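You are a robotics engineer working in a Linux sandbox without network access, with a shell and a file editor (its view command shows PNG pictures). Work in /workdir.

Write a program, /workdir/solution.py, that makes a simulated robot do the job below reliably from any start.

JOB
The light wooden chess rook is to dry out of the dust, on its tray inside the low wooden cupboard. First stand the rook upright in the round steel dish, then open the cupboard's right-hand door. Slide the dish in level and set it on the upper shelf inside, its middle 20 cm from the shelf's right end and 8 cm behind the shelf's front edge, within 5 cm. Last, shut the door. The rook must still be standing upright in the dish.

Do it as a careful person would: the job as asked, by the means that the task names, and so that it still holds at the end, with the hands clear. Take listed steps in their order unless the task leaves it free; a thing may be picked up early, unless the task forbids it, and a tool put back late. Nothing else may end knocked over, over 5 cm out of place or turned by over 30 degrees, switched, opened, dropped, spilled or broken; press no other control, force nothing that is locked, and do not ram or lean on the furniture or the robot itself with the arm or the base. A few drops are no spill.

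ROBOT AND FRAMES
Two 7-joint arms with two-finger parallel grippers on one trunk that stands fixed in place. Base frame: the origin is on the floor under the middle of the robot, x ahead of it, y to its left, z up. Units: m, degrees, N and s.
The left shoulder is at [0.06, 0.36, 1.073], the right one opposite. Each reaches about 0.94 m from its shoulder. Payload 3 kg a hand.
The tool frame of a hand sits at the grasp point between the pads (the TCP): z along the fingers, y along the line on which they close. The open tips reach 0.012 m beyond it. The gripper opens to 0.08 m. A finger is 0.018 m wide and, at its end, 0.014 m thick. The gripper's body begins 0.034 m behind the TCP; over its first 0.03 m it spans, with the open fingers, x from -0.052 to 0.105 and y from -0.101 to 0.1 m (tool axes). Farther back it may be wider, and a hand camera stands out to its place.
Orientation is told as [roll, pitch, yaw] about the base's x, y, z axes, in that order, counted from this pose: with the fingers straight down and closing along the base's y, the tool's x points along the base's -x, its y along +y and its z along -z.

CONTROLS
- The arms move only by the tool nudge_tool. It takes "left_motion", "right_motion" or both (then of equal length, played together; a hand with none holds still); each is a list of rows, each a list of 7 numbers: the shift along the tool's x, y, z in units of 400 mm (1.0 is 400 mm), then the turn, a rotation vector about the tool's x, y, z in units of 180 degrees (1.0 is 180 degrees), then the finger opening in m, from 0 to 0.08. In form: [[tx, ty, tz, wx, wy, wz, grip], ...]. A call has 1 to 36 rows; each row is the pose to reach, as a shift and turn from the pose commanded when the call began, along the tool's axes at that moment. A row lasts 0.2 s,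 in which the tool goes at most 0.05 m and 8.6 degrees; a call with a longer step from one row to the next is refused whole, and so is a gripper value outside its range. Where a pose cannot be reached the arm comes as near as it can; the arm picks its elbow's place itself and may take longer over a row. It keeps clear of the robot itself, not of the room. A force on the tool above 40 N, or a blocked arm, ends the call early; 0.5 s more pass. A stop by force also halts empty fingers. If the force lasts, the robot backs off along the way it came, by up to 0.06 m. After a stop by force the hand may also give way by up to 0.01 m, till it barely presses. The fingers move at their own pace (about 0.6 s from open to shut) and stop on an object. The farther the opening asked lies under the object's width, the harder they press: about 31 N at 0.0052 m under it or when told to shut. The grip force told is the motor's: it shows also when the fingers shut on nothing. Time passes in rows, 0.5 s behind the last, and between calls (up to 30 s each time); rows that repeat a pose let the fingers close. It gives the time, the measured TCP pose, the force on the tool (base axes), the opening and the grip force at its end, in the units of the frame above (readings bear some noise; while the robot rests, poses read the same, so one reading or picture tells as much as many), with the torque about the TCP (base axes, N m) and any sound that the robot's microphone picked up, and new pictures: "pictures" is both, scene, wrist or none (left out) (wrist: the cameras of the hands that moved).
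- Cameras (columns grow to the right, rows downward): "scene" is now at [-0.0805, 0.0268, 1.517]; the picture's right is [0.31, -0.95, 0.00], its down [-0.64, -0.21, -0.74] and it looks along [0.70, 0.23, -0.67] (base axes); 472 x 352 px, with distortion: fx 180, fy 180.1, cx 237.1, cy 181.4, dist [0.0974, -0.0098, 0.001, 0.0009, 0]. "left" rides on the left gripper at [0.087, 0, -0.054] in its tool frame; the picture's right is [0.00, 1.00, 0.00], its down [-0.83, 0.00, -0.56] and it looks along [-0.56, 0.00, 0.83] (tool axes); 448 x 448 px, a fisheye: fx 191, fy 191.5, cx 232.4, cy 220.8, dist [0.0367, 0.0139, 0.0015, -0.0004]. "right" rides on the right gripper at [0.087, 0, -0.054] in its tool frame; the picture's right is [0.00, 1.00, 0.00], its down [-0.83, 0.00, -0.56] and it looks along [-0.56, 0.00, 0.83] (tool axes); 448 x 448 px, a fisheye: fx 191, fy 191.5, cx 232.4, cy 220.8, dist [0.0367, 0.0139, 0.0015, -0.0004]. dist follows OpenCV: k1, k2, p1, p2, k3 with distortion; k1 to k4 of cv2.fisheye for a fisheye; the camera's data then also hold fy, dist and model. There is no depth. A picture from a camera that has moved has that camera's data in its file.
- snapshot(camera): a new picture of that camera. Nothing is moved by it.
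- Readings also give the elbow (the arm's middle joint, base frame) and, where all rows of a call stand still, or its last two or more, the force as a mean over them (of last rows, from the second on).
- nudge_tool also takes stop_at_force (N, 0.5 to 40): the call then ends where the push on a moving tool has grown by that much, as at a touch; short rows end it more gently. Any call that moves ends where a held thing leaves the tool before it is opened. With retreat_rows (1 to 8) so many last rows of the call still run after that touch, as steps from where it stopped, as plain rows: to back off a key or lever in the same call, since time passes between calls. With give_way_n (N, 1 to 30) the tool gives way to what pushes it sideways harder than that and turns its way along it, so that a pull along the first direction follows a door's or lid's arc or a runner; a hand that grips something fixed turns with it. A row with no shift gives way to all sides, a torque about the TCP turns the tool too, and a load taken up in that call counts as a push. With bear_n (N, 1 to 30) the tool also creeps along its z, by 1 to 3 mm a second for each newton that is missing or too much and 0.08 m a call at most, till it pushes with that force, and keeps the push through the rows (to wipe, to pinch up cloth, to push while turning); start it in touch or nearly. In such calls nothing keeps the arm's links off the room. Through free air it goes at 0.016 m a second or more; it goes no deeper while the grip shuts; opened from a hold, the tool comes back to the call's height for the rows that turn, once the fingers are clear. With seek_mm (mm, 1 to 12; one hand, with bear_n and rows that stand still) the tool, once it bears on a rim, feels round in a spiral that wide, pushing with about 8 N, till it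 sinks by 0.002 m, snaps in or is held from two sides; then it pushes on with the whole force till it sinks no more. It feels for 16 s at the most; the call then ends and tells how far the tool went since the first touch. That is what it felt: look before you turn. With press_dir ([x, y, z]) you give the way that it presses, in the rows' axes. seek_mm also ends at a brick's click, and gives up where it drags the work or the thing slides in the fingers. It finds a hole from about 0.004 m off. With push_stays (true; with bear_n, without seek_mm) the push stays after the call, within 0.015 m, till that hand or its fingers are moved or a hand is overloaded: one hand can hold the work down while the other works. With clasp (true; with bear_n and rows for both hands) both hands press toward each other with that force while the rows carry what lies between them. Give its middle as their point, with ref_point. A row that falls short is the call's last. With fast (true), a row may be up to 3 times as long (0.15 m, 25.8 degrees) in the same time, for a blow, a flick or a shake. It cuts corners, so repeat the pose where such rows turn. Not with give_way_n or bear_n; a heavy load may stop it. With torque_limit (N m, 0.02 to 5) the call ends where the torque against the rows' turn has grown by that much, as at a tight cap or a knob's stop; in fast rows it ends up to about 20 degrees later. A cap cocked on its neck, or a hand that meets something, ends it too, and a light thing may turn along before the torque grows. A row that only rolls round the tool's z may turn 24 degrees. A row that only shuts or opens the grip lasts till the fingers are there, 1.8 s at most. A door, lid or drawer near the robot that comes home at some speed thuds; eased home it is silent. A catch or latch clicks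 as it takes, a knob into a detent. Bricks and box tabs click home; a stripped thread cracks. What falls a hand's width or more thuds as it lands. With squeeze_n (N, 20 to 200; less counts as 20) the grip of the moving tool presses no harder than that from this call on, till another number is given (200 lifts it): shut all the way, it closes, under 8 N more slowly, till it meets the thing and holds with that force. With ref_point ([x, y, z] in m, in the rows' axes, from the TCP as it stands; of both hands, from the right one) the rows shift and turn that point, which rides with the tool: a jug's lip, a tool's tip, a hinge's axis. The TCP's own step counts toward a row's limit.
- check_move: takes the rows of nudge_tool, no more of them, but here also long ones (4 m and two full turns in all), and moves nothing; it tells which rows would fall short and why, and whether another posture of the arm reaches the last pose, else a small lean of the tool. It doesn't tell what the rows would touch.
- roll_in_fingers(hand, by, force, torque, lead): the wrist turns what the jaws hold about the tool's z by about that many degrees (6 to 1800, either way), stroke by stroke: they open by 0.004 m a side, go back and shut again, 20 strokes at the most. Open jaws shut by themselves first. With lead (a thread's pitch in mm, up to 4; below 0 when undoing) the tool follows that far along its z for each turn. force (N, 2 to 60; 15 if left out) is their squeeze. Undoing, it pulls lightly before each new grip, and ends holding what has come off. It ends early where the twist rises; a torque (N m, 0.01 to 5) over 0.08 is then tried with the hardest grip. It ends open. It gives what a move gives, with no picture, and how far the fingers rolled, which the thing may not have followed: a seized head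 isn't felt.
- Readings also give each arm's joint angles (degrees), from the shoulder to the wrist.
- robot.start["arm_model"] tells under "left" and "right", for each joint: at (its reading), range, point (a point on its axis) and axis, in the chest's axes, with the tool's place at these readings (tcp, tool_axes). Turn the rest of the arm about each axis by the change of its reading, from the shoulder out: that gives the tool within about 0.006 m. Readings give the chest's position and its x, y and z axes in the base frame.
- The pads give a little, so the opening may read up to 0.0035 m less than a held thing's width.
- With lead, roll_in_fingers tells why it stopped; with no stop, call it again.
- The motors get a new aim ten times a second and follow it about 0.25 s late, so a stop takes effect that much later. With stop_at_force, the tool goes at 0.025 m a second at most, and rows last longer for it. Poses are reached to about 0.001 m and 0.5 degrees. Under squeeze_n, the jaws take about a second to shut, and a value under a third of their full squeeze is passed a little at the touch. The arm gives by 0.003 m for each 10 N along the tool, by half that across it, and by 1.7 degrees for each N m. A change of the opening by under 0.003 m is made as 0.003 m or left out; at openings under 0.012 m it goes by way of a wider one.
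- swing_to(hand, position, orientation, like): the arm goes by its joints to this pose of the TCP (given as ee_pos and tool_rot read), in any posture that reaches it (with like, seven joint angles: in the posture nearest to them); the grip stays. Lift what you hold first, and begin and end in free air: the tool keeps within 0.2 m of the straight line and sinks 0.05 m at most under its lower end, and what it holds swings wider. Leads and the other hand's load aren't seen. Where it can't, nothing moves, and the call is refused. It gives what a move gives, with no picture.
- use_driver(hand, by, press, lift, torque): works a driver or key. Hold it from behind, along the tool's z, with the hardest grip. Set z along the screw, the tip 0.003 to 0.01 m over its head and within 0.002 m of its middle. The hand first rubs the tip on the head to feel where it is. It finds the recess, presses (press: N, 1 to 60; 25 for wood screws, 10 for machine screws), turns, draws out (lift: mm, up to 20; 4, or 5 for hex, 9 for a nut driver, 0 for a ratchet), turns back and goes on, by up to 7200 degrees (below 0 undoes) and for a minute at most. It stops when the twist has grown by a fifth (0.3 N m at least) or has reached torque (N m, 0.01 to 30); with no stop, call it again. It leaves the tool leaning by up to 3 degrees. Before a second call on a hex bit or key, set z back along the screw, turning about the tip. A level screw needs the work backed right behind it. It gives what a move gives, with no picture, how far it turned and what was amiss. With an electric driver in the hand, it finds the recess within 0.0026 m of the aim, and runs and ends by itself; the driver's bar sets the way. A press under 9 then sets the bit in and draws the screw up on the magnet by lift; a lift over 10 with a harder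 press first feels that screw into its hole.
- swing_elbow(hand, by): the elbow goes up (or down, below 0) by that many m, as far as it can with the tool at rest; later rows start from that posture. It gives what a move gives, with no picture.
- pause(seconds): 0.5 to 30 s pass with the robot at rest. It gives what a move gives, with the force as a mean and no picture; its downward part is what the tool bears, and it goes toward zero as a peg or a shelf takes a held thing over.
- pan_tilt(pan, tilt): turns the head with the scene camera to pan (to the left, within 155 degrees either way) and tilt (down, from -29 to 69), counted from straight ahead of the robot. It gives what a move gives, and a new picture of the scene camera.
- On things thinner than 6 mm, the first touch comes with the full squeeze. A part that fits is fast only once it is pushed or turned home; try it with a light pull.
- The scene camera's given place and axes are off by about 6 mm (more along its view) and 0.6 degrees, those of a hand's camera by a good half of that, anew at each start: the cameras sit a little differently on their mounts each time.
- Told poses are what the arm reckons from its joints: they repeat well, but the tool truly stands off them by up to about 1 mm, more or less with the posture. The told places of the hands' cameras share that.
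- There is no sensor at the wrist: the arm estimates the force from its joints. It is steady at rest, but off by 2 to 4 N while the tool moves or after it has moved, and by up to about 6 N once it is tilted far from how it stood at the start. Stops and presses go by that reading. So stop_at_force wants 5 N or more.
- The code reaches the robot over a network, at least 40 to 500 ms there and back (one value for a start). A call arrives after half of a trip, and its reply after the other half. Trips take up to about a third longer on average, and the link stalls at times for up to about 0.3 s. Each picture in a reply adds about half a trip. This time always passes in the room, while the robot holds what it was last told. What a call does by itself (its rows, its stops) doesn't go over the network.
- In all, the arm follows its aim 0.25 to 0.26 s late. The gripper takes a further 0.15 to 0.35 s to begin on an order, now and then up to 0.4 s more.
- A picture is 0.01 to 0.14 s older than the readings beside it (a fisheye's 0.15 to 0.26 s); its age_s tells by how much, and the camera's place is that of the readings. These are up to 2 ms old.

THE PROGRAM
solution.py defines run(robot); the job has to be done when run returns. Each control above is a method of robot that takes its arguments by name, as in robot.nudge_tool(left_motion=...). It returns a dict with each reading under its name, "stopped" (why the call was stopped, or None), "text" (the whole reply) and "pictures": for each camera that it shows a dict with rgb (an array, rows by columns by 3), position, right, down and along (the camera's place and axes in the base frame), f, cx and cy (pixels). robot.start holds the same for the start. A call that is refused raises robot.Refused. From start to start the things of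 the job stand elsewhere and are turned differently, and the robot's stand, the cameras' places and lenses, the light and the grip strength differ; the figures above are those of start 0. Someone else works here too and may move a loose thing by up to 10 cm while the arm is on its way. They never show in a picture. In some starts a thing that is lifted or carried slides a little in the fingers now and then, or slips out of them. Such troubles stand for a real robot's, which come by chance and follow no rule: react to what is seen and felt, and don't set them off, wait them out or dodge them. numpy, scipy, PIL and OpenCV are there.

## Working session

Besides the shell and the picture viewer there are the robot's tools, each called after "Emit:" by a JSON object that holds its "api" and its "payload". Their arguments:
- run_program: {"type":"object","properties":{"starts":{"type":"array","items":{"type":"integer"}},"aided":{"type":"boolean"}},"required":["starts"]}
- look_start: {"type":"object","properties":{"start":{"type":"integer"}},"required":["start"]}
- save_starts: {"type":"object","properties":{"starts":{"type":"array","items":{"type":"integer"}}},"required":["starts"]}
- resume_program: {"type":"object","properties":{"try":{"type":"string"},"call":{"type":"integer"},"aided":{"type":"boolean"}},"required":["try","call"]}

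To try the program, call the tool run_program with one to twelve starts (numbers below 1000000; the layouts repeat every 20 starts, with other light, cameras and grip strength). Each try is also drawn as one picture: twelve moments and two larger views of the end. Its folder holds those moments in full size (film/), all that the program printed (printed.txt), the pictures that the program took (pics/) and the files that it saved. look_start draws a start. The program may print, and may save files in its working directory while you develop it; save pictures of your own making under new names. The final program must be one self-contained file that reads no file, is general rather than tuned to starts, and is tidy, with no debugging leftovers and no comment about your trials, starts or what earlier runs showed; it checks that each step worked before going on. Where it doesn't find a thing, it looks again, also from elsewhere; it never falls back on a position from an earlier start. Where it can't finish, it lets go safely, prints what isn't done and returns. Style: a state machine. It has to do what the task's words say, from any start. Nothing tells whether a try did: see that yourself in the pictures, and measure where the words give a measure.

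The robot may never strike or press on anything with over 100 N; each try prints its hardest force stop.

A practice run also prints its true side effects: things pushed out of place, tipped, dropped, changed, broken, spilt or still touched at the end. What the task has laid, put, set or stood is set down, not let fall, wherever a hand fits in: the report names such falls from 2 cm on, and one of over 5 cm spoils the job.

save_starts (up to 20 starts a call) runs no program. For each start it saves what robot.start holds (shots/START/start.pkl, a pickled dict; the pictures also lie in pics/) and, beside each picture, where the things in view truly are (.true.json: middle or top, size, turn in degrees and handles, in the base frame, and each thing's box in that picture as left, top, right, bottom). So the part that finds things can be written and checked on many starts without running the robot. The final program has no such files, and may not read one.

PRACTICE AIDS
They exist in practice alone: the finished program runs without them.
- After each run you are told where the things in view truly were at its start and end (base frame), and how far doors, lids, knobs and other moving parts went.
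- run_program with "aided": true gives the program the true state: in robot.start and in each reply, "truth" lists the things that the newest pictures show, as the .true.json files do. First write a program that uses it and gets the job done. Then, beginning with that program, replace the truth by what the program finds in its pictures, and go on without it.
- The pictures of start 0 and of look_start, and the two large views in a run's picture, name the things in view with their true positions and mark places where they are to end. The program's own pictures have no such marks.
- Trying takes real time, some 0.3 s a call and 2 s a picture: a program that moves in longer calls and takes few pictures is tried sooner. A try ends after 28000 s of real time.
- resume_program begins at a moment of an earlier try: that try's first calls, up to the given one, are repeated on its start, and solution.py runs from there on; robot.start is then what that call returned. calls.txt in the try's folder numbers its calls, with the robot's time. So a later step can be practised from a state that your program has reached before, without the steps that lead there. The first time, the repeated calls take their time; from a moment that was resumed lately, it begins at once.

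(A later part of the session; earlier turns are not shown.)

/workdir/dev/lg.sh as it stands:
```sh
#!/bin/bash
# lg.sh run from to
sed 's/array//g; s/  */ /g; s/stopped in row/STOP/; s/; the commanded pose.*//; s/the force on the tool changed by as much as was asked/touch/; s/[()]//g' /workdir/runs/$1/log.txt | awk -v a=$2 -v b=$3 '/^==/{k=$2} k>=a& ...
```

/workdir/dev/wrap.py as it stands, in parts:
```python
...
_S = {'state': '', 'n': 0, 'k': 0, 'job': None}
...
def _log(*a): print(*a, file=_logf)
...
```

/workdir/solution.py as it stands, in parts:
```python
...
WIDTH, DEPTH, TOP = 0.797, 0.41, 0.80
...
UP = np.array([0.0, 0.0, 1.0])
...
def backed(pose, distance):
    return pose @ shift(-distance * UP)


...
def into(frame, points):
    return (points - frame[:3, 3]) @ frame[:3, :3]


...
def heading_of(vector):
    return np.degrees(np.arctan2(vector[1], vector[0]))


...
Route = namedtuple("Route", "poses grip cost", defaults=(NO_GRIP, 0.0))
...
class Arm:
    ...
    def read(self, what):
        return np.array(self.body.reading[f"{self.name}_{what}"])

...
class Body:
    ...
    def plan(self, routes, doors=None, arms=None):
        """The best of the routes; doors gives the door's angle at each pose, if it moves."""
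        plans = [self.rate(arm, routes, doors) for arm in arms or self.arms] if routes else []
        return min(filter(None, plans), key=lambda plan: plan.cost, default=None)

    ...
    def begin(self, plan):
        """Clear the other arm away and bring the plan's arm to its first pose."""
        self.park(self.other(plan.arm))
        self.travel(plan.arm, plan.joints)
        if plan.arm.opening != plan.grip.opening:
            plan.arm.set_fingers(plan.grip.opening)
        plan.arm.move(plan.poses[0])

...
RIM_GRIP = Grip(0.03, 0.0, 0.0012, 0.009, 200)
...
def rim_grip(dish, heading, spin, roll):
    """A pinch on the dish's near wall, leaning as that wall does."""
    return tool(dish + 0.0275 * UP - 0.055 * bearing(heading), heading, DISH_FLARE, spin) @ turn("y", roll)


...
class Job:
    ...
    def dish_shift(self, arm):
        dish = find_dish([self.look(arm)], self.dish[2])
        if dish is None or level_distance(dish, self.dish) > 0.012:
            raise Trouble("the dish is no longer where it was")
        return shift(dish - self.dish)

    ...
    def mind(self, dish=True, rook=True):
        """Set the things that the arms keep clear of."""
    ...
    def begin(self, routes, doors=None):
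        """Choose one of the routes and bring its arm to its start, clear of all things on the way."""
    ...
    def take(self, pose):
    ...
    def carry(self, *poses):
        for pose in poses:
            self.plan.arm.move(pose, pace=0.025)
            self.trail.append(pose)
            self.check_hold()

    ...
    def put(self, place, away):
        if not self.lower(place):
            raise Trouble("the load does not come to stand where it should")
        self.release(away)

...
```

Emit:
{"api": "run_program", "payload": {"starts": [12,19,3,8], "aided": true}}

```text
start 12: the program ran to its end; ended at 286 s after 154 calls; force stops 0; side effects: none; picture: runs/014_start12/film.png
truly, at the start (base frame, m): chess rook middle [0.598, 0.486, 0.828], turned -105.0 degrees; parts dish top [0.624, 0.348, 0.814], turned 63.0 degrees; right paint cupboard door middle [0.591, 0.203, 0.441], turned to 0.0 degrees (shut 0.0, open 108.0); steel parts dish middle [0.624, 0.348, 0.817], turned 63.0 degrees; duster middle [0.444, 0.637, 0.803], its own corners [[0.218, 0.624, 0.803], [0.456, 0.412, 0.803], [0.668, 0.651, 0.804], [0.431, 0.861, 0.806]], 100% lying open; spray bottle trigger middle [0.776, 0.474, 1.025], turned to -0.0 degrees (shut 0.0, open 20.0); sanding block middle [0.707, 0.537, 0.815], turned 35.0 degrees; spray bottle middle [0.806, 0.453, 0.935], turned -35.0 degrees; lid middle [0.75, 0.212, 0.863], turned -30.0 degrees; white paint pot middle [0.75, 0.212, 0.833], turned -30.0 degrees
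truly, at the end (base frame, m): right paint cupboard door middle [0.591, 0.203, 0.441], turned to -0.0 degrees (shut 0.0, open 108.0); duster middle [0.444, 0.637, 0.803], its own corners [[0.218, 0.624, 0.803], [0.456, 0.412, 0.803], [0.668, 0.651, 0.804], [0.431, 0.861, 0.806]], 100% lying open
truly, parts that move: right paint cupboard door turns from 0 (shut) to 108 (open) degrees: 0 at the start, 0 to 90.1 on the way, -0 at the end; spray bottle trigger turns from 0 (shut) to 20 (open) degrees: -0 at the start, -0 to -0 on the way, -0 at the end; left paint cupboard door turns from 0 (shut) to 108 (open) degrees: 0 at the start, 0 to 0 on the way, 0 at the end; left outlet switch turns from -12 (shut) to 12 (open) degrees: -12 at the start, -12 to -12 on the way, -12 at the end
The job is done.

start 19: the program ran to its end; ended at 463 s after 309 calls; force stops 0; side effects: rook tipped; parts dish on the floor; rook on the floor; parts dish was dropped, not set down; picture: runs/014_start19/film.png
truly, at the start (base frame, m): chess rook middle [0.668, -0.022, 0.828], turned -127.0 degrees; parts dish top [0.756, -0.126, 0.814], turned 5.0 degrees; right paint cupboard door middle [0.612, -0.224, 0.441], turned to 0.0 degrees (shut 0.0, open 108.0); steel parts dish middle [0.756, -0.126, 0.817], turned 5.0 degrees; lid middle [0.73, -0.33, 0.863], turned -75.0 degrees
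truly, at the end (base frame, m): chess rook middle [0.623, 0.185, 0.014], turned 49.0 degrees; parts dish top [0.283, 0.268, 0.014], turned 62.0 degrees; right paint cupboard door middle [0.404, -0.414, 0.441], turned to 89.9 degrees (shut 0.0, open 108.0); steel parts dish middle [0.283, 0.268, 0.017], turned 62.0 degrees; lid middle [0.73, -0.33, 0.863], turned -75.0 degrees; white paint pot middle [0.73, -0.33, 0.833], turned -75.0 degrees; spray bottle trigger middle [0.934, -0.164, 1.025], turned to -0.0 degrees (shut 0.0, open 20.0); spray bottle middle [0.94, -0.2, 0.935], turned -80.0 degrees; water bottle middle [0.93, -0.34, 0.906], turned -90.0 degrees; sanding block middle [0.93, -0.07, 0.815], turned -10.0 degrees
truly, parts that move: right paint cupboard door turns from 0 (shut) to 108 (open) degrees: 0 at the start, 0 to 89.9 on the way, 89.9 at the end; spray bottle trigger turns from 0 (shut) to 20 (open) degrees: -0 at the start, -0 to -0 on the way, -0 at the end; left outlet switch turns from -12 (shut) to 12 (open) degrees: -12 at the start, -12 to -12 on the way, -12 at the end; top left parts cabinet drawer slides from 0 (shut) to 125 (open) mm: 0 at the start, 0 to 0 on the way, 0 at the end; second left parts cabinet drawer slides from 0 (shut) to 125 (open) mm: 0 at the start, 0 to 0 on the way, 0 at the end; left paint cupboard door turns from 0 (shut) to 108 (open) degrees: 0 at the start, 0 to 0 on the way, 0 at the end
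stow_dish: stopped in row 6 (right hand): the held thing left the tool; the commanded pose is now the measured one
stow_dish: stopped in row 14 (right hand): the held thing left the tool; the commanded pose is now the measured one
check_shelf: the dish is not in sight
check_shelf: the right arm has no clear way
check_shelf: the dish is not in sight
check_shelf: the dish is not in sight
check_shelf: the dish is not in sight
check_shelf: the right arm has no clear way
check_shelf: the dish is not in sight
check_shelf: the dish is not in sight
Not done: stand the rook in the dish; set the dish on the shelf; shut the door.

start 3: the program ran to its end; ended at 301 s after 155 calls; force stops 0; side effects: none; picture: runs/014_start3/film.png
truly, at the start (base frame, m): chess rook middle [0.469, 0.429, 0.828], turned -52.0 degrees; parts dish top [0.546, 0.356, 0.814], turned -36.0 degrees; right paint cupboard door middle [0.52, 0.204, 0.441], turned to 0.0 degrees (shut 0.0, open 108.0); steel parts dish middle [0.546, 0.356, 0.817], turned -36.0 degrees; spray bottle trigger middle [0.705, 0.474, 1.025], turned to -0.0 degrees (shut 0.0, open 20.0); spray bottle middle [0.735, 0.453, 0.935], turned -35.0 degrees; lid middle [0.679, 0.212, 0.863], turned -30.0 degrees; sanding block middle [0.636, 0.538, 0.815], turned 35.0 degrees; white paint pot middle [0.679, 0.212, 0.833], turned -30.0 degrees; lid middle [0.827, 0.347, 1.01], turned -45.0 degrees; motor lead plug middle [0.861, -0.092, 0.852], turned -45.0 degrees; duster middle [0.373, 0.638, 0.803], its own corners [[0.147, 0.624, 0.803], [0.385, 0.413, 0.803], [0.597, 0.651, 0.804], [0.36, 0.861, 0.806]], 100% lying open; motor lead middle [0.782, -0.247, 0.811]; water bottle middle [0.827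, 0.347, 0.906], turned -45.0 degrees; left outlet switch middle [0.916, -0.139, 0.844], turned to -12.0 degrees (shut -12.0, open 12.0)
truly, at the end (base frame, m): right paint cupboard door middle [0.52, 0.204, 0.441], turned to -0.0 degrees (shut 0.0, open 108.0); duster middle [0.373, 0.638, 0.803], its own corners [[0.147, 0.624, 0.803], [0.385, 0.413, 0.803], [0.597, 0.651, 0.804], [0.36, 0.861, 0.806]], 100% lying open
truly, parts that move: right paint cupboard door turns from 0 (shut) to 108 (open) degrees: 0 at the start, 0 to 90 on the way, -0 at the end; spray bottle trigger turns from 0 (shut) to 20 (open) degrees: -0 at the start, -0 to -0 on the way, -0 at the end; left outlet switch turns from -12 (shut) to 12 (open) degrees: -12 at the start, -12 to -12 on the way, -12 at the end; left paint cupboard door turns from 0 (shut) to 108 (open) degrees: 0 at the start, 0 to 0 on the way, 0 at the end
The job is done.

start 8: the program ran to its end; ended at 314 s after 146 calls; force stops 0; side effects: none; picture: runs/014_start8/film.png
truly, at the start (base frame, m): chess rook middle [0.605, 0.737, 0.828], turned -106.0 degrees; parts dish top [0.732, 0.632, 0.814], turned 64.0 degrees; right paint cupboard door middle [0.662, 0.486, 0.441], turned to 0.0 degrees (shut 0.0, open 108.0); steel parts dish middle [0.732, 0.632, 0.817], turned 64.0 degrees
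truly, at the end (base frame, m): right paint cupboard door middle [0.662, 0.486, 0.441], turned to 0.0 degrees (shut 0.0, open 108.0); top paint cupboard shelf top [0.668, 0.775, 0.449], turned -45.0 degrees
truly, parts that move: right paint cupboard door turns from 0 (shut) to 108 (open) degrees: 0 at the start, 0 to 90.8 on the way, 0 at the end; spray bottle trigger turns from 0 (shut) to 20 (open) degrees: -0 at the start, -0 to -0 on the way, -0 at the end; left paint cupboard door turns from 0 (shut) to 108 (open) degrees: 0 at the start, 0 to 0 on the way, 0 at the end; left outlet switch turns from -12 (shut) to 12 (open) degrees: -12 at the start, -12 to -12 on the way, -12 at the end
The job is done.
```

```bash
cd /workdir && grep -E "^==|TROUBLE" runs/014_start19/log.txt | cut -c1-100 | head -30; for k in $(grep -E "^== .* stow_dish" runs/014_start19/log.txt | awk '{print $2}'); do bash dev/lg.sh 014_start19 $k $k; done
```

```text
== 1 locate
== 2 survey
== 3 move_rook
== 4 survey
== 5 open_door
== 6 open_door
== 7 survey
== 8 stow_dish
   TROUBLE stopped in row 6 (right hand): the held thing left the tool; the commanded pose is now th
== 9 survey
== 10 stow_dish
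   TROUBLE stopped in row 14 (right hand): the held thing left the tool; the commanded pose is now t
== 11 survey
== 12 check_shelf
   TROUBLE the dish is not in sight
== 13 survey
== 14 check_shelf
   TROUBLE the right arm has no clear way
== 15 survey
== 16 check_shelf
   TROUBLE the dish is not in sight
== 17 survey
== 18 check_shelf
   TROUBLE the dish is not in sight
== 19 survey
== 20 check_shelf
   TROUBLE the dish is not in sight
== 21 survey
== 22 check_shelf
   TROUBLE the right arm has no clear way
== 8 stow_dish
 swing r 0 t 150.3 [0.0787 0.312 0.8724] F [-1.0, 1.8, 0.2] w 0.08 0.0 q [ 26 32 -1 107 -42 34 -28] 
 nudge r 2 t 153.4 [0.0788 0.312 0.8724] F [-0.9, 1.9, 0.3] w 0.03 0.0 q [ 26 32 -1 107 -42 34 -28] 
 nudge r 2 t 154.4 [0.0788 0.312 0.8724] F [-0.8, 1.9, 0.1] w 0.03 0.1 q [ 26 32 -1 107 -42 34 -28] 
 snap 21 [[0.158, 0.301, 0.842], 0, [0.153, 0.298, 0.817], 0] 89.9
 nudge r 2 t 155.8 [0.081 0.3103 0.864 ] F [-3.1, 2.1, 2.1] w 0.03 0.1 q [ 25 33 -2 107 -42 34 -28] 
 nudge r 11 t 158.7 [0.0944 0.2999 0.8265] F [-2.0, 2.4, 0.0] w 0.03 0.0 q [ 25 38 -3 104 -44 30 -27] 
 nudge r 2 t 160.5 [0.0948 0.2998 0.8273] F [0.9, 1.4, 1.4] w 0.004 39.0 q [ 25 38 -3 104 -44 31 -27] 
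 nudge r 2 t 161.6 [0.0939 0.2997 0.8447] F [-2.8, 1.3, -5.9] w 0.004 39.0 q [ 24 36 -2 105 -42 32 -29] 
 nudge r 15 t 163.5 [0.0309 0.2773 0.8451] F [-0.7, 2.6, -1.4] w 0.0 30.1 q [ 26 28 -5 119 -48 27 -21] STOP 6 right hand: the held thing left the tool
 TROUBLE STOP 6 right hand: the held thing left the tool
 cpu 6.6 dish [0.152 0.299 0.8 ] rook [0.1568, 0.3008, 0.814 ], [0., 0., 1.] door 90.0 plan 'right', 1.4, False
 nudge r 2 t 165.1 [0.0312 0.2775 0.8452] F [-0.7, 2.6, -1.5] w 0.03 0.2 q [ 26 28 -5 119 -48 27 -21] 
 nudge r 4 t 166.6 [0.0165 0.2875 0.8809] F [0.3, 1.3, -0.8] w 0.03 0.1 q [ 27 22 -3 122 -46 31 -23] 
== 10 stow_dish
 swing r 0 t 195.3 [0.1026 0.3653 0.8722] F [-1.2, 2.3, 2.6] w 0.08 0.0 q [ 30 54 1 64 -22 79 11] 
 nudge r 2 t 196.9 [0.1025 0.3655 0.8723] F [-1.3, 2.4, 2.6] w 0.0295 0.0 q [ 30 54 1 64 -22 79 11] 
 nudge r 2 t 198.0 [0.1025 0.3655 0.8723] F [-1.3, 2.2, 2.6] w 0.0295 0.0 q [ 30 54 1 64 -22 79 11] 
 snap 28 [[0.137, 0.298, 0.842], 0, [0.129, 0.295, 0.817], 0] 89.9
 nudge r 2 t 199.3 [0.1048 0.3634 0.864 ] F [-2.1, 0.2, 0.7] w 0.0295 0.1 q [ 30 54 1 64 -22 78 11] 
 nudge r 11 t 202.2 [0.1016 0.3456 0.827 ] F [-0.7, 2.6, 0.7] w 0.0295 0.0 q [ 29 55 0 69 -23 73 12] 
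 nudge r 2 t 203.6 [0.1017 0.3452 0.8274] F [0.0, 0.5, 1.7] w 0.0045 39.1 q [ 29 55 0 69 -23 73 12] 
 nudge r 2 t 204.7 [0.1018 0.3463 0.8445] F [-1.0, -0.2, -5.1] w 0.0045 38.8 q [ 29 54 0 69 -22 75 12] 
 nudge r 15 t 208.1 [-0.1062 0.2632 0.8463] F [-1.1, 1.5, -0.8] w 0.0 30.1 q [ 30 18 1 131 -33 48 20] STOP 14 right hand: the held thing left the tool
 TROUBLE STOP 14 right hand: the held thing left the tool
 cpu 6.5 dish [0.128 0.296 0.8 ] rook [0.1359, 0.2978, 0.814 ], [0., 0., 1.] door 90.0 plan 'right', 1.44, False
 nudge r 2 t 209.6 [-0.1059 0.2632 0.8462] F [-1.1, 1.8, -0.9] w 0.03 0.1 q [ 30 18 1 131 -33 48 20] 
 nudge r 4 t 211.0 [-0.1075 0.2814 0.8822] F [-0.4, 0.2, -1.0] w 0.03 0.1 q [ 31 14 2 130 -30 54 18] 
```

View /workdir/runs/014_start19/film.png

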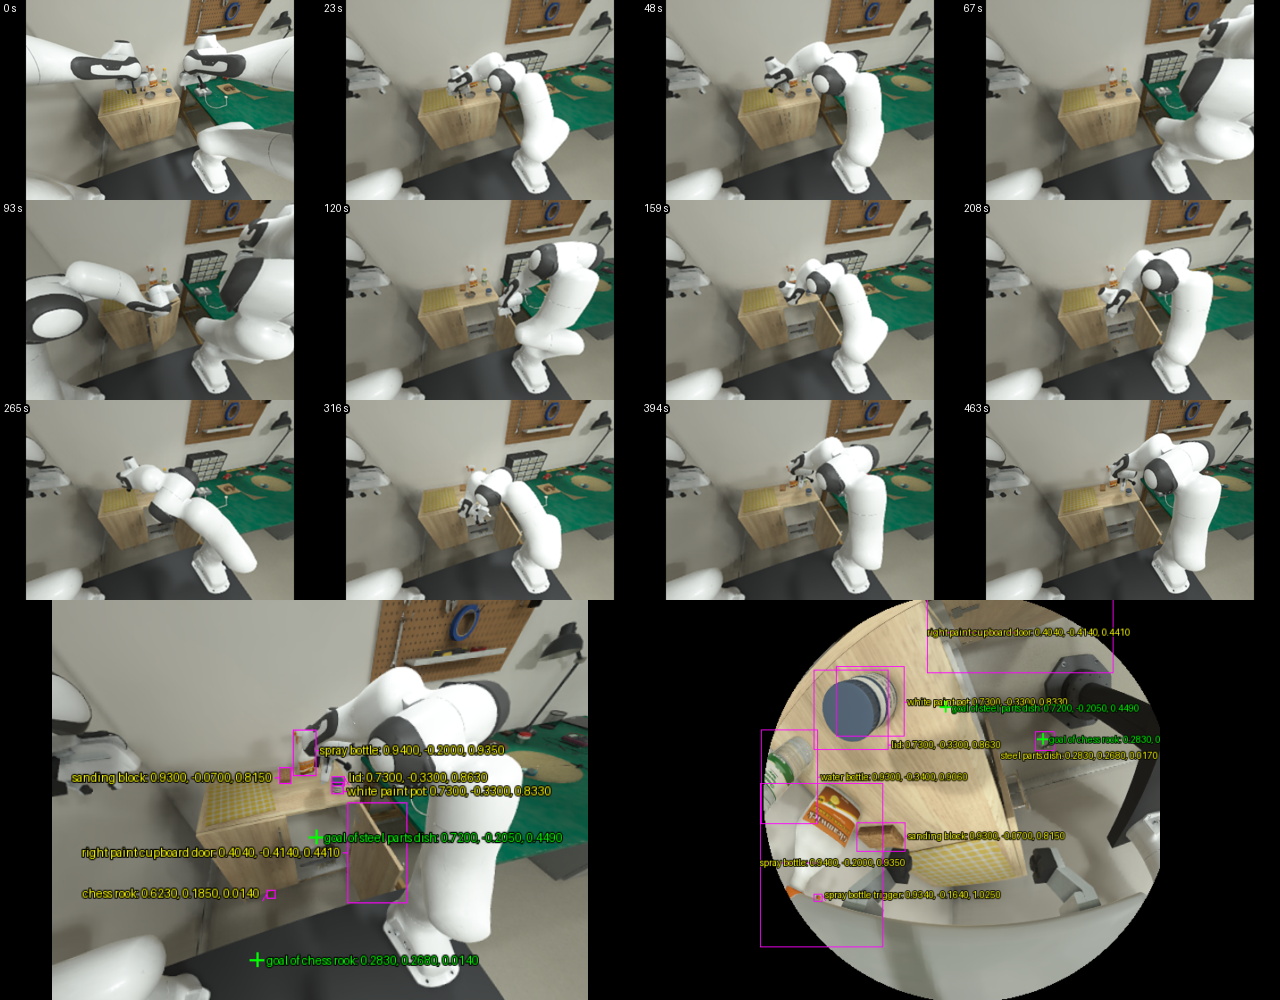

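```bash
cd /workdir && for r in 014_start12 014_start3 014_start8; do for k in $(grep -E "^== .* stow_dish" runs/$r/log.txt | awk '{print $2}'); do bash dev/lg.sh $r $k $((k+1)) | grep -v "w 0.0[78]" | cut -c1-150; done; done; grep -h -B3 "held thing left" runs/*/log.txt | grep -E "nudge" | sed 's/  */ /g' | cut -c1-135 | grep -B1 "stopp" | grep -v "^--" | tail -40
```

```text
== 8 stow_dish
 nudge l 2 t 152.5 [0.0762 0.3275 0.8726] F [-0.8, 1.1, 1.3] w 0.0301 0.0 q [-46 15 39 152 -25 -8 -62] 
 nudge l 2 t 153.6 [0.0762 0.3275 0.8726] F [-0.8, 1.1, 1.3] w 0.0301 0.0 q [-46 15 39 152 -25 -8 -62] 
 snap 21 [[0.1393, 0.2793, 0.842 ], 0, [0.1344, 0.2786, 0.817 ], 0] 90.1
 nudge l 2 t 155.1 [0.0788 0.3231 0.863 ] F [-0.7, 1.6, 0.4] w 0.0301 0.0 q [-40 17 33 152 -24 -10 -63] 
 nudge l 10 t 158.1 [0.0861 0.3065 0.8278] F [-1.3, 2.6, 2.0] w 0.0301 0.0 q [-23 23 19 147 -18 -14 -66] 
 nudge l 2 t 159.6 [0.0867 0.3066 0.8273] F [-1.5, 2.6, 1.5] w 0.0041 38.1 q [-24 23 20 147 -18 -13 -66] 
 nudge l 2 t 160.6 [0.0868 0.3065 0.845 ] F [-1.6, 1.9, -1.3] w 0.0041 37.8 q [-29 20 24 148 -20 -10 -65] 
 nudge l 15 t 164.5 [-0.131 0.22 0.8459] F [-1.4, 1.2, -1.5] w 0.0041 38.1 q [101 33 -53 146 62 2 -54] 
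 nudge l 10 t 167.4 [-0.1295 0.2138 0.6879] F [-0.2, 1.7, -0.2] w 0.0041 37.4 q [ 55 50 -6 128 67 -21 -58] 
 nudge l 13 t 170.8 [-0.0935 0.2052 0.4941] F [-0.9, 0.6, -1.0] w 0.0041 38.0 q [ 56 85 -10 97 67 -17 -46] 
 nudge l 10 t 173.5 [0.0622 0.2072 0.4942] F [-1.9, 2.7, -0.8] w 0.0041 37.4 q [ 35 87 -11 89 52 -15 -49] 
 nudge l 3 t 175.0 [0.0619 0.206 0.4849] F [-1.3, 2.0, -0.8] w 0.0041 38.3 q [ 36 89 -12 87 52 -14 -48] 
 nudge l 19 t 178.6 [0.0616 0.2057 0.4761] F [-1.1, 1.3, -0.4] w 0.0041 38.4 q [ 37 90 -13 85 52 -13 -47] STOP 15 left hand: touch
 nudge l 2 t 180.1 [0.0616 0.2055 0.4762] F [-0.9, 1.8, 2.1] w 0.0301 0.0 q [ 37 91 -14 85 53 -13 -47] 
 nudge l 4 t 181.7 [0.0406 0.2133 0.5213] F [-1.6, 2.2, 3.3] w 0.0301 0.0 q [ 36 81 -9 97 51 -18 -49] 
 cpu 6.4 dish [0.115 0.22 0.449] rook [0.1204, 0.2181, 0.463 ], [0., 0., 1.] door 90.0 plan 'left', 1.91, False
== 9 check_shelf
 swing l 0 t 183.1 [0.0214 0.2117 0.5345] F [0.0, 1.4, 2.3] w 0.0301 0.1 q [ 43 77 -16 104 41 -9 -40] 
 swing l 0 t 184.2 [0.0302 0.2198 0.5588] F [0.2, 1.2, 3.6] w 0.0301 0.1 q [ 49 74 -22 106 44 -1 -46] 
 snap 22 [[0.1195, 0.2157, 0.491 ], 0, [0.1153, 0.2171, 0.466 ], 0] 90.1
 snap 23 [[0.1195, 0.2157, 0.491 ], 0, [0.1153, 0.2171, 0.466 ], 0] 90.1
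 snap 24 [[0.1195, 0.2157, 0.491 ], 0, [0.1153, 0.2171, 0.466 ], 0] 90.1
 cpu 2.2 dish [0.117 0.218 0.449] rook [0.1189, 0.2159, 0.463 ], [0., 0., 1.] door 90.0 plan 'left', 0.86, False
== 8 stow_dish
 nudge l 2 t 165.4 [0.0711 0.253 0.8742] F [0.5, -0.9, -0.3] w 0.0302 0.0 q [ 93 35 -73 142 24 31 -14] 
 nudge l 2 t 166.6 [0.0711 0.253 0.8742] F [0.5, -0.8, -0.2] w 0.0302 0.1 q [ 93 35 -73 142 24 31 -14] 
 snap 21 [[0.1414, 0.2899, 0.842 ], 0, [0.1351, 0.2892, 0.817 ], 0] 89.8
 nudge l 2 t 168.2 [0.0775 0.2553 0.8644] F [1.2, 0.1, 0.0] w 0.0302 0.0 q [ 90 36 -70 142 24 30 -14] 
 nudge l 10 t 170.9 [0.0901 0.262 0.8271] F [1.2, -1.1, 0.0] w 0.0302 0.1 q [ 80 38 -61 141 27 24 -16] 
 nudge l 2 t 172.5 [0.0898 0.2621 0.8269] F [0.2, -2.2, 0.9] w 0.0028 41.2 q [ 80 38 -60 142 28 24 -16] 
 nudge l 2 t 173.6 [0.0899 0.2626 0.8452] F [1.1, -0.1, -3.8] w 0.0028 40.5 q [ 84 36 -65 142 26 26 -16] 
 nudge l 13 t 177.1 [-0.0932 0.1672 0.8454] F [1.4, -0.5, -3.6] w 0.0028 41.1 q [100 46 -66 125 34 61 35] 
 nudge l 11 t 180.1 [-0.1131 0.1797 0.6867] F [2.0, -1.1, -3.2] w 0.0028 40.7 q [ 90 58 -44 125 44 37 16] 
 nudge l 13 t 183.6 [-0.092 0.2061 0.4947] F [0.5, -0.6, -3.5] w 0.0028 40.8 q [ 73 81 -22 110 48 5 -11] 
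 nudge l 10 t 186.4 [0.062 0.2046 0.4951] F [-0.1, -1.7, -2.3] w 0.0028 41.3 q [ 52 83 -23 102 41 2 -24] 
 nudge l 3 t 187.7 [0.0617 0.206 0.4844] F [0.8, -0.6, -2.4] w 0.0028 41.1 q [ 51 85 -22 101 43 2 -25] 
 nudge l 19 t 191.2 [0.0612 0.2061 0.4757] F [0.9, -0.6, -2.4] w 0.0028 41.1 q [ 51 87 -22 99 43 2 -24] STOP 14 left hand: touch
 nudge l 2 t 192.8 [0.0612 0.2061 0.4757] F [0.8, -0.9, -0.3] w 0.0297 0.0 q [ 51 87 -22 99 43 2 -24] 
 nudge l 4 t 194.5 [0.0441 0.2011 0.5227] F [0.3, -1.0, -0.9] w 0.0297 0.2 q [ 55 79 -23 108 43 3 -24] 
 cpu 7.4 dish [0.115 0.22 0.449] rook [0.1202, 0.2189, 0.463 ], [0., 0., 1.] door 90.00000000000001 plan 'left', 2.05, False
== 9 check_shelf
 swing l 0 t 196.1 [-0.0097 0.2206 0.5176] F [0.0, -1.2, 0.1] w 0.0297 0.0 q [ 53 75 -16 111 58 0 -5] 
 swing l 0 t 197.6 [0.0302 0.2196 0.5594] F [0.1, -0.3, -0.3] w 0.0297 0.0 q [ 50 72 -14 111 76 -9 15] 
 snap 22 [[0.1237, 0.2171, 0.491 ], 0, [0.1138, 0.2185, 0.466 ], 0] 89.8
 snap 23 [[0.1237, 0.2171, 0.491 ], 0, [0.1138, 0.2185, 0.466 ], 0] 89.8
 snap 24 [[0.1237, 0.2171, 0.491 ], 0, [0.1138, 0.2185, 0.466 ], 0] 89.8
 cpu 2.0 dish [0.116 0.221 0.449] rook [0.1266, 0.2186, 0.463 ], [0., 0., 1.] door 90.00000000000001 plan 'left', 0.77, False
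== 8 stow_dish
 nudge l 2 t 183.9 [0.0857 0.2548 0.8743] F [2.3, -1.2, 0.4] w 0.03 0.1 q [ 14 33 -32 118 17 16 -72] 
 nudge l 2 t 185.3 [0.0857 0.2548 0.8743] F [2.3, -1.1, 0.4] w 0.03 0.0 q [ 14 33 -32 118 17 16 -72] 
 snap 21 [[0.1697, 0.2531, 0.842 ], 0, [0.1619, 0.2524, 0.817 ], 0] 90.8
 nudge l 2 t 187.5 [0.0886 0.2546 0.8644] F [2.4, -0.8, 0.4] w 0.03 0.1 q [ 13 35 -30 117 18 15 -72] 
 nudge l 10 t 190.5 [0.1038 0.2533 0.8276] F [2.5, 1.9, 0.3] w 0.03 0.0 q [ 8 40 -26 112 20 12 -73] 
 nudge l 2 t 192.3 [0.104 0.2536 0.8279] F [2.7, 4.1, 0.8] w 0.003 35.1 q [ 8 40 -26 112 20 12 -73] 
 nudge l 2 t 193.7 [0.1033 0.2533 0.8443] F [3.2, 1.1, -3.0] w 0.003 34.8 q [ 9 38 -28 113 18 14 -73] 
 nudge l 15 t 197.8 [-0.1297 0.2196 0.8459] F [0.0, 1.7, -4.5] w 0.0026 34.9 q [ 55 24 -50 148 17 2 -53] 
 nudge l 10 t 200.8 [-0.1294 0.2197 0.6867] F [1.4, -0.5, -2.5] w 0.0026 35.0 q [ 25 48 -20 137 16 -16 -48] 
 nudge l 13 t 204.5 [-0.0953 0.2204 0.4948] F [1.7, 0.3, -4.2] w 0.0026 35.2 q [ 16 81 -15 106 14 -18 -43] 
 swing l 0 t 205.8 [-0.0953 0.2198 0.4952] F [2.3, -0.3, -5.6] w 0.0026 35.4 q [ 14 81 -12 105 23 -19 -53] 
 nudge l 10 t 208.8 [0.0598 0.2203 0.4941] F [0.2, -1.6, -3.1] w 0.0026 35.2 q [ 1 89 -16 78 14 -2 -56] 
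 nudge l 3 t 210.4 [0.0606 0.2195 0.485 ] F [3.0, 0.0, -2.7] w 0.0026 34.9 q [ 2 91 -16 76 14 -1 -56] 
 nudge l 19 t 213.2 [0.0601 0.2199 0.4793] F [0.8, -0.1, -1.1] w 0.0026 34.4 q [ 2 92 -16 74 14 -1 -55] STOP 9 left hand: touch
 nudge l 2 t 215.0 [0.0601 0.2199 0.4793] F [1.2, 0.2, 0.1] w 0.0296 0.1 q [ 2 92 -16 74 14 -1 -55] 
 nudge l 4 t 216.7 [0.0415 0.2194 0.5229] F [1.0, 2.2, -2.2] w 0.0296 0.1 q [ 3 82 -15 88 14 -5 -56] 
 cpu 7.3 dish [0.115 0.22 0.449] rook [0.1229, 0.2189, 0.463 ], [0., 0., 1.] door 90.0 plan 'left', 1.96, False
== 9 check_shelf
 swing l 0 t 219.4 [-0.0069 0.1515 0.5358] F [0.4, 1.6, -1.4] w 0.0296 0.0 q [ 7 79 -11 92 15 -8 -11] 
 swing l 0 t 221.6 [0.0297 0.2202 0.5591] F [2.2, -0.6, 0.1] w 0.0296 0.1 q [ 4 75 -15 97 13 -7 33] 
 snap 22 [[0.123 , 0.2164, 0.491 ], 0, [0.1174, 0.2164, 0.466 ], 0] 90.8
 snap 23 [[0.123 , 0.2164, 0.491 ], 0, [0.1174, 0.2164, 0.466 ], 0] 90.8
 snap 24 [[0.123 , 0.2164, 0.491 ], 0, [0.1174, 0.2164, 0.466 ], 0] 90.8
 cpu 2.0 dish [0.118 0.219 0.449] rook [0.1221, 0.2194, 0.463 ], [0., 0., 1.] door 90.0 plan 'left', 1.13, False
 nudge l 2 t 32.3 [0.1733 0.4031 0.8475] F [0.2, 2.1, -0.5] w 0.0247 18.4 q [-25 22 -1 125 0 33 18] 
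 nudge l 5 t 33.8 [0.1739 0.4038 0.9126] F [0.0, 1.2, -1.1] w 0.0198 0.1 q [-25 15 -1 125 0 40 18] stopped in row 5 (left hand): the he
 nudge l 2 t 164.7 [0.0867 0.2793 0.8458] F [-0.4, -0.5, -3.5] w 0.004 31.1 q [ 47 32 -47 137 45 8 -82] 
 nudge l 15 t 166.7 [-0.011 0.2799 0.8452] F [2.1, 1.3, -0.2] w 0.0 23.2 q [ 68 27 -55 151 45 3 -72] stopped in row 7 (left hand): the 
 nudge l 2 t 135.3 [0.164 0.4132 0.8458] F [0.0, 1.0, 1.1] w 0.0246 17.7 q [-20 23 -1 124 0 33 53] 
 nudge l 5 t 136.7 [0.1639 0.4129 0.9186] F [1.0, -0.1, -1.2] w 0.0197 0.2 q [-20 15 -2 123 0 42 53] stopped in row 5 (left hand): the 
 nudge l 5 t 335.1 [0.1452 0.5109 0.9242] F [0.4, 0.2, -2.3] w 0.0244 19.3 q [-29 7 -2 133 0 39 14] 
 nudge l 16 t 339.1 [0.1692 0.2669 0.924 ] F [0.4, 0.4, -0.1] w 0.02 0.2 q [-14 26 4 105 -2 49 37] stopped in row 16 (left hand): the h
 nudge l 2 t 39.6 [0.2131 0.396 0.8462] F [-1.7, -0.3, 1.3] w 0.0246 19.1 q [-12 22 -1 127 0 32 32] 
 nudge l 5 t 41.1 [0.2129 0.3964 0.9128] F [-1.9, 0.8, 0.5] w 0.0197 0.1 q [-12 14 -2 126 0 40 32] stopped in row 4 (left hand): the he
 nudge l 11 t 86.9 [0.2135 0.3994 0.9249] F [1.0, 0.2, 1.5] w 0.0244 18.0 q [-12 12 -2 126 0 42 32] 
 nudge l 11 t 88.7 [0.2127 0.3984 0.8841] F [-0.8, -0.8, 1.9] w 0.0205 0.1 q [-12 17 -2 127 1 37 31] stopped in row 7 (left hand): the 
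 nudge l 5 t 163.4 [0.1468 0.4189 0.9241] F [0.9, -1.0, -0.6] w 0.0244 17.7 q [-33 29 -2 100 1 52 9] 
 nudge l 11 t 165.3 [0.1551 0.3448 0.9232] F [-1.1, 1.1, -0.2] w 0.0196 0.0 q [-28 33 -1 93 0 54 16] stopped in row 6 (left hand): the 
 nudge l 4 t 287.2 [0.2611 0.3056 0.8793] F [-0.5, -0.2, -1.7] w 0.0183 0.0 q [-17 39 0 90 0 51 -35] 
 nudge l 12 t 287.8 [0.2606 0.3063 0.8795] F [0.0, 0.0, -1.2] w 0.0139 0.0 q [-17 39 0 90 0 51 -35] stopped in row 1 (left hand): the h
 nudge r 2 t 31.6 [0.066 0.4034 0.8474] F [-2.0, 1.7, 1.9] w 0.0245 19.4 q [29 42 1 91 -1 47 0] 
 nudge r 4 t 32.8 [0.0657 0.4036 0.894 ] F [-0.9, 0.8, -0.4] w 0.0198 0.1 q [28 37 1 91 -1 51 0] stopped in row 4 (right hand): the hel
 nudge r 3 t 153.7 [0.1358 0.1745 0.8898] F [-1.8, 2.0, -3.1] w 0.0245 19.6 q [ 8 36 1 94 0 50 -66] 
 nudge r 8 t 155.9 [0.1571 0.2998 0.8904] F [-1.7, -0.6, 1.5] w 0.0198 0.1 q [ 17 46 2 77 -2 58 -55] stopped in row 8 (right hand): the
 nudge r 2 t 161.6 [0.0939 0.2997 0.8447] F [-2.8, 1.3, -5.9] w 0.004 39.0 q [ 24 36 -2 105 -42 32 -29] 
 nudge r 15 t 163.5 [0.0309 0.2773 0.8451] F [-0.7, 2.6, -1.4] w 0.0 30.1 q [ 26 28 -5 119 -48 27 -21] stopped in row 6 (right hand): t
 nudge r 2 t 204.7 [0.1018 0.3463 0.8445] F [-1.0, -0.2, -5.1] w 0.0045 38.8 q [ 29 54 0 69 -22 75 12] 
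 nudge r 15 t 208.1 [-0.1062 0.2632 0.8463] F [-1.1, 1.5, -0.8] w 0.0 30.1 q [ 30 18 1 131 -33 48 20] stopped in row 14 (right hand): t
```

```bash
cd /workdir && cat > dev/hold.py <<'EOF'

def _HOOK(job, name, nxt):
    """dev only: how well does the rim pinch hold"""
    if nxt != 'open_door': return nxt
    _S['n_hold'] = _S.get('n_hold', 0) + 1
    if _S['n_hold'] > 5: return None
    job.mind(dish=False, rook=False)
    a, c = np.array([.17, .23, TOP + .018]), np.array([.17, .43, TOP + .018])
    end = np.array([.15, .29, TOP])
    places = [job.dish, job.dish + .018 * UP, c, a, c, a, end + .018 * UP, end]
    seed = int(job.robot.start['pictures']['scene']['rgb'].sum())
    deep = (0, .003)[(seed + _S['n_hold']) % 2]
    routes = []
    for h, spin in product(range(-60, 61, 5), (90, -90)):
        poses = [backed(rim_grip(p, h, spin, 0), -deep) for p in places]
        routes.append(Route([backed(poses[0], .05), *poses, backed(poses[-1], .05)], RIM_GRIP, job.body.random.uniform(0, .5)))
    arm = job.begin(routes); m = job.dish_shift(arm)
    _, take, *way, place, away = job.plan.poses
    job.take(m @ take); t0 = job.body.reading['time_s']
    def note(tag):
        job.robot._r.snapshot(camera=arm.name)
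    def rel():
        r = job.robot._r.snapshot(camera=arm.name)
        d = [t for t in r['truth'] if t['name'] == 'steel parts dish']
        return d and (np.round(1000 * into(arm.pose, np.array(d[0]['centre']))), d[0].get('tilt'), d[0].get('turn', d[0].get('yaw')))
    _log('HOLD', _S['n_hold'], 'deep', deep, 'w', arm.read('width'), arm.read('finger_force'), 'head', round(heading_of(arm.pose[:3, 2])))
    for i, pose in enumerate(way):
        try: job.carry(pose)
        except Trouble as e:
            _log('HOLD   lost leg', i, str(e)[:18], 't', round(job.body.reading['time_s'] - t0, 1)); raise
        if i in (0, 5): _log('HOLD   leg', i, 'w', arm.read('width'), rel())
        else: _log('HOLD   leg', i, 'w', arm.read('width'))
    job.put(place, away)
    return 'survey'
EOF
cat src/*.py dev/wrap.py dev/hold.py > solution.py
```

```text
(no output)
```

Emit:
{"api": "run_program", "payload": {"starts": [19,0,1,6], "aided": true}}

```text
start 19: the program ran to its end; ended at 351 s after 233 calls; force stops 0; side effects: none; picture: runs/015_start19/film.png
truly, at the start (base frame, m): chess rook middle [0.668, -0.022, 0.828], turned -127.0 degrees; parts dish top [0.756, -0.126, 0.814], turned 5.0 degrees; right paint cupboard door middle [0.612, -0.224, 0.441], turned to 0.0 degrees (shut 0.0, open 108.0); steel parts dish middle [0.756, -0.126, 0.817], turned 5.0 degrees; lid middle [0.73, -0.33, 0.863], turned -75.0 degrees
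truly, at the end (base frame, m): chess rook middle [0.758, -0.13, 0.842], turned -153.0 degrees; parts dish top [0.754, -0.135, 0.814], turned 0.0 degrees; right paint cupboard door middle [0.612, -0.224, 0.441], turned to 0.0 degrees (shut 0.0, open 108.0); steel parts dish middle [0.754, -0.135, 0.817], turned 0.0 degrees; duster middle [0.815, 0.187, 0.803], its own corners [[0.646, 0.337, 0.803], [0.664, 0.019, 0.803], [0.983, 0.038, 0.804], [0.964, 0.354, 0.806]], 100% lying open; sanding block middle [0.93, -0.07, 0.815], turned -10.0 degrees; spray bottle trigger middle [0.934, -0.164, 1.025], turned to -0.0 degrees (shut 0.0, open 20.0); spray bottle middle [0.94, -0.2, 0.935], turned -80.0 degrees; lid middle [0.73, -0.33, 0.863], turned -75.0 degrees; white paint pot middle [0.73, -0.33, 0.833], turned -75.0 degrees
truly, parts that move: right paint cupboard door turns from 0 (shut) to 108 (open) degrees: 0 at the start, 0 to 0 on the way, 0 at the end; spray bottle trigger turns from 0 (shut) to 20 (open) degrees: -0 at the start, -0 to -0 on the way, -0 at the end; left paint cupboard door turns from 0 (shut) to 108 (open) degrees: 0 at the start, 0 to 0 on the way, 0 at the end
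survey: stopped in row 6 (right hand): the held thing left the tool; the commanded pose is now the measured one
Not done: set the dish on the shelf.

start 0: the program ran to its end; ended at 374 s after 218 calls; force stops 0; side effects: none; picture: runs/015_start0/film.png
truly, at the start (base frame, m): chess rook middle [0.564, 0.606, 0.828], turned 65.0 degrees; parts dish top [0.629, 0.496, 0.814], turned -12.0 degrees; right paint cupboard door middle [0.591, 0.345, 0.441], turned to 0.0 degrees (shut 0.0, open 108.0); steel parts dish middle [0.629, 0.496, 0.817], turned -12.0 degrees; duster middle [0.444, 0.779, 0.803], its own corners [[0.218, 0.765, 0.803], [0.456, 0.554, 0.803], [0.668, 0.793, 0.804], [0.431, 1.003, 0.806]], 100% lying open; spray bottle trigger middle [0.776, 0.615, 1.025], turned to -0.0 degrees (shut 0.0, open 20.0); sanding block middle [0.707, 0.679, 0.815], turned 35.0 degrees; motor lead middle [0.853, -0.106, 0.811]; motor lead plug middle [0.931, 0.049, 0.852], turned -45.0 degrees; lid middle [0.75, 0.354, 0.863], turned -30.0 degrees; spray bottle middle [0.806, 0.594, 0.935], turned -35.0 degrees
truly, at the end (base frame, m): chess rook middle [0.626, 0.517, 0.842], turned 67.0 degrees; parts dish top [0.633, 0.506, 0.814], turned -8.0 degrees; right paint cupboard door middle [0.591, 0.345, 0.441], turned to 0.0 degrees (shut 0.0, open 108.0); steel parts dish middle [0.633, 0.506, 0.817], turned -8.0 degrees; lid middle [0.75, 0.354, 0.863], turned -30.0 degrees; white paint pot middle [0.75, 0.354, 0.833], turned -30.0 degrees; lid middle [0.898, 0.488, 1.01], turned -45.0 degrees; spray bottle middle [0.806, 0.594, 0.935], turned -35.0 degrees; water bottle middle [0.898, 0.488, 0.906], turned -45.0 degrees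; sanding block middle [0.707, 0.679, 0.815], turned 35.0 degrees
truly, parts that move: right paint cupboard door turns from 0 (shut) to 108 (open) degrees: 0 at the start, 0 to 0 on the way, 0 at the end; spray bottle trigger turns from 0 (shut) to 20 (open) degrees: -0 at the start, -0 to -0 on the way, -0 at the end; left paint cupboard door turns from 0 (shut) to 108 (open) degrees: 0 at the start, 0 to 0 on the way, 0 at the end
Not done: set the dish on the shelf.

start 1: the program ran to its end; ended at 368 s after 224 calls; force stops 0; side effects: none; picture: runs/015_start1/film.png
truly, at the start (base frame, m): chess rook middle [0.586, 0.568, 0.828], turned -100.0 degrees; parts dish top [0.692, 0.465, 0.814], turned 37.0 degrees; right paint cupboard door middle [0.627, 0.309, 0.441], turned to 0.0 degrees (shut 0.0, open 108.0); steel parts dish middle [0.692, 0.465, 0.817], turned 37.0 degrees; duster middle [0.479, 0.744, 0.803], its own corners [[0.254, 0.73, 0.803], [0.491, 0.518, 0.803], [0.703, 0.757, 0.804], [0.467, 0.967, 0.806]], 100% lying open; spray bottle trigger middle [0.811, 0.58, 1.025], turned to -0.0 degrees (shut 0.0, open 20.0); lid middle [0.785, 0.318, 0.863], turned -30.0 degrees
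truly, at the end (base frame, m): chess rook middle [0.659, 0.48, 0.842], turned -102.0 degrees; parts dish top [0.671, 0.472, 0.814], turned 38.0 degrees; right paint cupboard door middle [0.627, 0.309, 0.441], turned to 0.0 degrees (shut 0.0, open 108.0); steel parts dish middle [0.671, 0.472, 0.817], turned 38.0 degrees; duster middle [0.479, 0.743, 0.803], its own corners [[0.254, 0.73, 0.803], [0.493, 0.519, 0.803], [0.704, 0.756, 0.804], [0.467, 0.967, 0.806]], 100% lying open; sanding block middle [0.742, 0.643, 0.815], turned 35.0 degrees; spray bottle trigger middle [0.811, 0.58, 1.025], turned to -0.0 degrees (shut 0.0, open 20.0); spray bottle middle [0.841, 0.559, 0.935], turned -35.0 degrees; lid middle [0.785, 0.318, 0.863], turned -30.0 degrees; white paint pot middle [0.785, 0.318, 0.833], turned -30.0 degrees
truly, parts that move: right paint cupboard door turns from 0 (shut) to 108 (open) degrees: 0 at the start, 0 to 0 on the way, 0 at the end; spray bottle trigger turns from 0 (shut) to 20 (open) degrees: -0 at the start, -0 to -0 on the way, -0 at the end; left paint cupboard door turns from 0 (shut) to 108 (open) degrees: 0 at the start, 0 to 0 on the way, 0 at the end
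survey: the load does not come to stand where it should
Not done: set the dish on the shelf.

start 6: the program ran to its end; ended at 354 s after 221 calls; force stops 0; side effects: none; picture: runs/015_start6/film.png
truly, at the start (base frame, m): chess rook middle [0.58, 0.535, 0.828], turned 57.0 degrees; parts dish top [0.642, 0.437, 0.814], turned -45.0 degrees; right paint cupboard door middle [0.626, 0.31, 0.441], turned to 0.0 degrees (shut 0.0, open 108.0); steel parts dish middle [0.642, 0.437, 0.817], turned -45.0 degrees; duster middle [0.479, 0.744, 0.803], its own corners [[0.254, 0.73, 0.803], [0.491, 0.519, 0.803], [0.703, 0.757, 0.804], [0.466, 0.967, 0.806]], 100% lying open
truly, at the end (base frame, m): chess rook middle [0.658, 0.481, 0.842], turned 67.0 degrees; parts dish top [0.668, 0.473, 0.814], turned -32.0 degrees; right paint cupboard door middle [0.626, 0.31, 0.441], turned to 0.0 degrees (shut 0.0, open 108.0); steel parts dish middle [0.668, 0.473, 0.817], turned -32.0 degrees; lid middle [0.785, 0.319, 0.863], turned -30.0 degrees; white paint pot middle [0.785, 0.319, 0.833], turned -30.0 degrees; spray bottle trigger middle [0.811, 0.58, 1.025], turned to -0.0 degrees (shut 0.0, open 20.0); spray bottle middle [0.841, 0.559, 0.935], turned -35.0 degrees; water bottle middle [0.933, 0.453, 0.906], turned -45.0 degrees; sanding block middle [0.742, 0.644, 0.815], turned 35.0 degrees
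truly, parts that move: right paint cupboard door turns from 0 (shut) to 108 (open) degrees: 0 at the start, 0 to 0 on the way, 0 at the end; spray bottle trigger turns from 0 (shut) to 20 (open) degrees: -0 at the start, -0 to -0 on the way, -0 at the end; left paint cupboard door turns from 0 (shut) to 108 (open) degrees: 0 at the start, 0 to 0 on the way, 0 at the end
Not done: set the dish on the shelf.
```

```bash
cd /workdir && for r in runs/015_*; do echo $r; grep HOLD $r/log.txt | sed 's/HOLD   leg [0-9] w/ /; s/array//; s/[()]//g; s/  */ /g' | tr -d '\n' | sed 's/HOLD \([0-9]\)/\n\1/g'; echo; done
```

```text
runs/015_start0

1 deep 0.003 w 0.0027 31.3 head -1 0.0027 [ 2., -48., 28.], 1, -13.0 0.0027 0.0027 0.0027 0.0027 0.0027 [ 2., -47., 27.], 1, -13.0
2 deep 0 w 0.0046 30.6 head -10 0.0046 [ 0., -47., 32.], 0, -11.0 0.0046 0.0046 0.0046 0.0046 0.0046 [ 1., -47., 32.], 1, -11.0
3 deep 0.003 w 0.0042 30.9 head 34 0.0042 [ 1., 46., 27.], 1, -10.0 0.0042 0.0042 0.0042 0.0042 0.0042 [ 2., 47., 27.], 1, -10.0
4 deep 0 w 0.0031 30.7 head 11 0.0031 [ -1., -47., 30.], 2, -5.0 0.0031 0.0031 0.0031 0.0025 0.0025 [ -0., -47., 38.], 4, -4.0
5 deep 0.003 w 0.0046 31.1 head 1 0.0046 [ 2., -47., 27.], 1, -3.0 0.0046 0.0043 0.0043 0.0036 0.0036 [ 2., -47., 31.], 3, -8.0
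runs/015_start1

1 deep 0.003 w 0.0029 44.3 head 1 0.0029 [ -1., -48., 26.], 2, 38.0 0.0029 0.0029 0.0029 0.0029 0.0029 [ 0., -48., 27.], 2, 38.0
2 deep 0 w 0.0043 44.1 head -10 0.0043 [ -0., -47., 28.], 1, 39.0 0.0039 0.0032 0.0032 0.0032 0.0032 [ 1., -47., 30.], 3, 32.0
3 deep 0.003 w 0.0034 44.0 head 0 0.0034 [ -3., -47., 28.], 1, 36.0 0.0027 0.0027 0.0027 0.0027 0.0027 [ -2., -47., 29.], 2, 38.0
4 deep 0 w 0.0027 43.9 head 5 0.0027 [ -3., -48., 29.], 3, 42.0 0.0027 0.0027 0.0027 0.0025 0.0025 [ -3., -47., 33.], 2, 43.0
5 deep 0.003 w 0.0039 43.7 head 25 0.0039 [ 2., -48., 28.], 1, 43.0 0.0034 0.0025 0.0025 0.0022 0.0022 [ 1., -47., 41.], 3, 39.0
runs/015_start19

1 deep 0 w 0.0045 39.3 head -45 0.0043 [ 1., -48., 37.], 1, 4.0HOLD lost leg 1 stopped in row 6 t 3.6
2 deep 0.003 w 0.0032 39.2 head 15 0.0032 [ 2., 47., 27.], 1, 0.0 0.0032 0.0025 0.0025 0.0025 0.0025 [ 1., 48., 29.], 2, 1.0
3 deep 0 w 0.0037 38.9 head 20 0.0037 [ 1., 48., 31.], 1, 2.0 0.0037 0.0037 0.0037 0.0037 0.0037 [ 2., 48., 31.], 1, 3.0
4 deep 0.003 w 0.0037 38.5 head -15 0.0037 [ 2., -48., 28.], 0, 2.0 0.003 0.003 0.0025 0.0025 0.0025 [ 2., -47., 32.], 3, -1.0
5 deep 0 w 0.0045 39.5 head -49 0.0045 [ 1., -48., 30.], 1, 0.0 0.0045 0.0045 0.0045 0.0045 0.0045 [ 1., -48., 32.], 2, 0.0
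runs/015_start6

1 deep 0.003 w 0.0036 29.4 head 0 0.0034 [ -2., -47., 30.], 2, -42.0 0.0034 0.0034 0.0034 0.0034 0.0034 [ -1., -47., 29.], 1, -42.0
2 deep 0 w 0.0039 30.0 head -10 0.0039 [ 2., -48., 31.], 1, -44.0 0.0039 0.0039 0.0039 0.0039 0.0039 [ 1., -47., 31.], 1, -44.0
3 deep 0.003 w 0.0034 29.8 head 0 0.0034 [ -2., -48., 27.], 1, -40.0 0.0034 0.0034 0.0034 0.0034 0.0034 [ -2., -48., 27.], 1, -40.0
4 deep 0 w 0.0031 29.7 head 4 0.0031 [ -3., -47., 32.], 1, -35.0 0.0031 0.0031 0.0031 0.0031 0.0031 [ -3., -47., 32.], 1, -35.0
5 deep 0.003 w 0.0039 30.0 head -15 0.0039 [ -2., -47., 28.], 1, -33.0 0.0039 0.0039 0.0039 0.0039 0.0039 [ -2., -48., 29.], 1, -32.0
```

```bash
cd /workdir && ls runs/015_start19/pics | sed -n 40,70p; grep -n "snapshot" runs/015_start19/calls.txt | sed -n 12,20p | cut -c1-150; ls runs/015_start19/*.pkl | sed -n 13,18p
```

```text
073_right.png
076_right.json
076_right.png
078_right.json
078_right.png
080_right.json
080_right.png
083_right.json
083_right.png
085_right.json
085_right.png
090_right.json
090_right.png
097_right.json
097_right.png
108_right.json
108_right.png
111_right.json
111_right.png
113_right.json
113_right.png
115_right.json
115_right.png
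118_right.json
118_right.png
120_right.json
120_right.png
126_right.json
126_right.png
132_right.json
132_right.png
39:39 56.7 s snapshot
41:41 59.8 s snapshot
43:43 61.0 s snapshot
47:47 70.7 s snapshot
52:52 78.1 s snapshot
59:59 88.3 s snapshot
61:61 89.6 s snapshot
63:63 92.7 s snapshot
65:65 94.0 s snapshot
runs/015_start19/v04_12_survey.pkl
runs/015_start19/v04_13_survey.pkl
runs/015_start19/v04_14_survey.pkl
runs/015_start19/v04_15_survey.pkl
runs/015_start19/v05_16_survey.pkl
runs/015_start19/v05_17_survey.pkl
```

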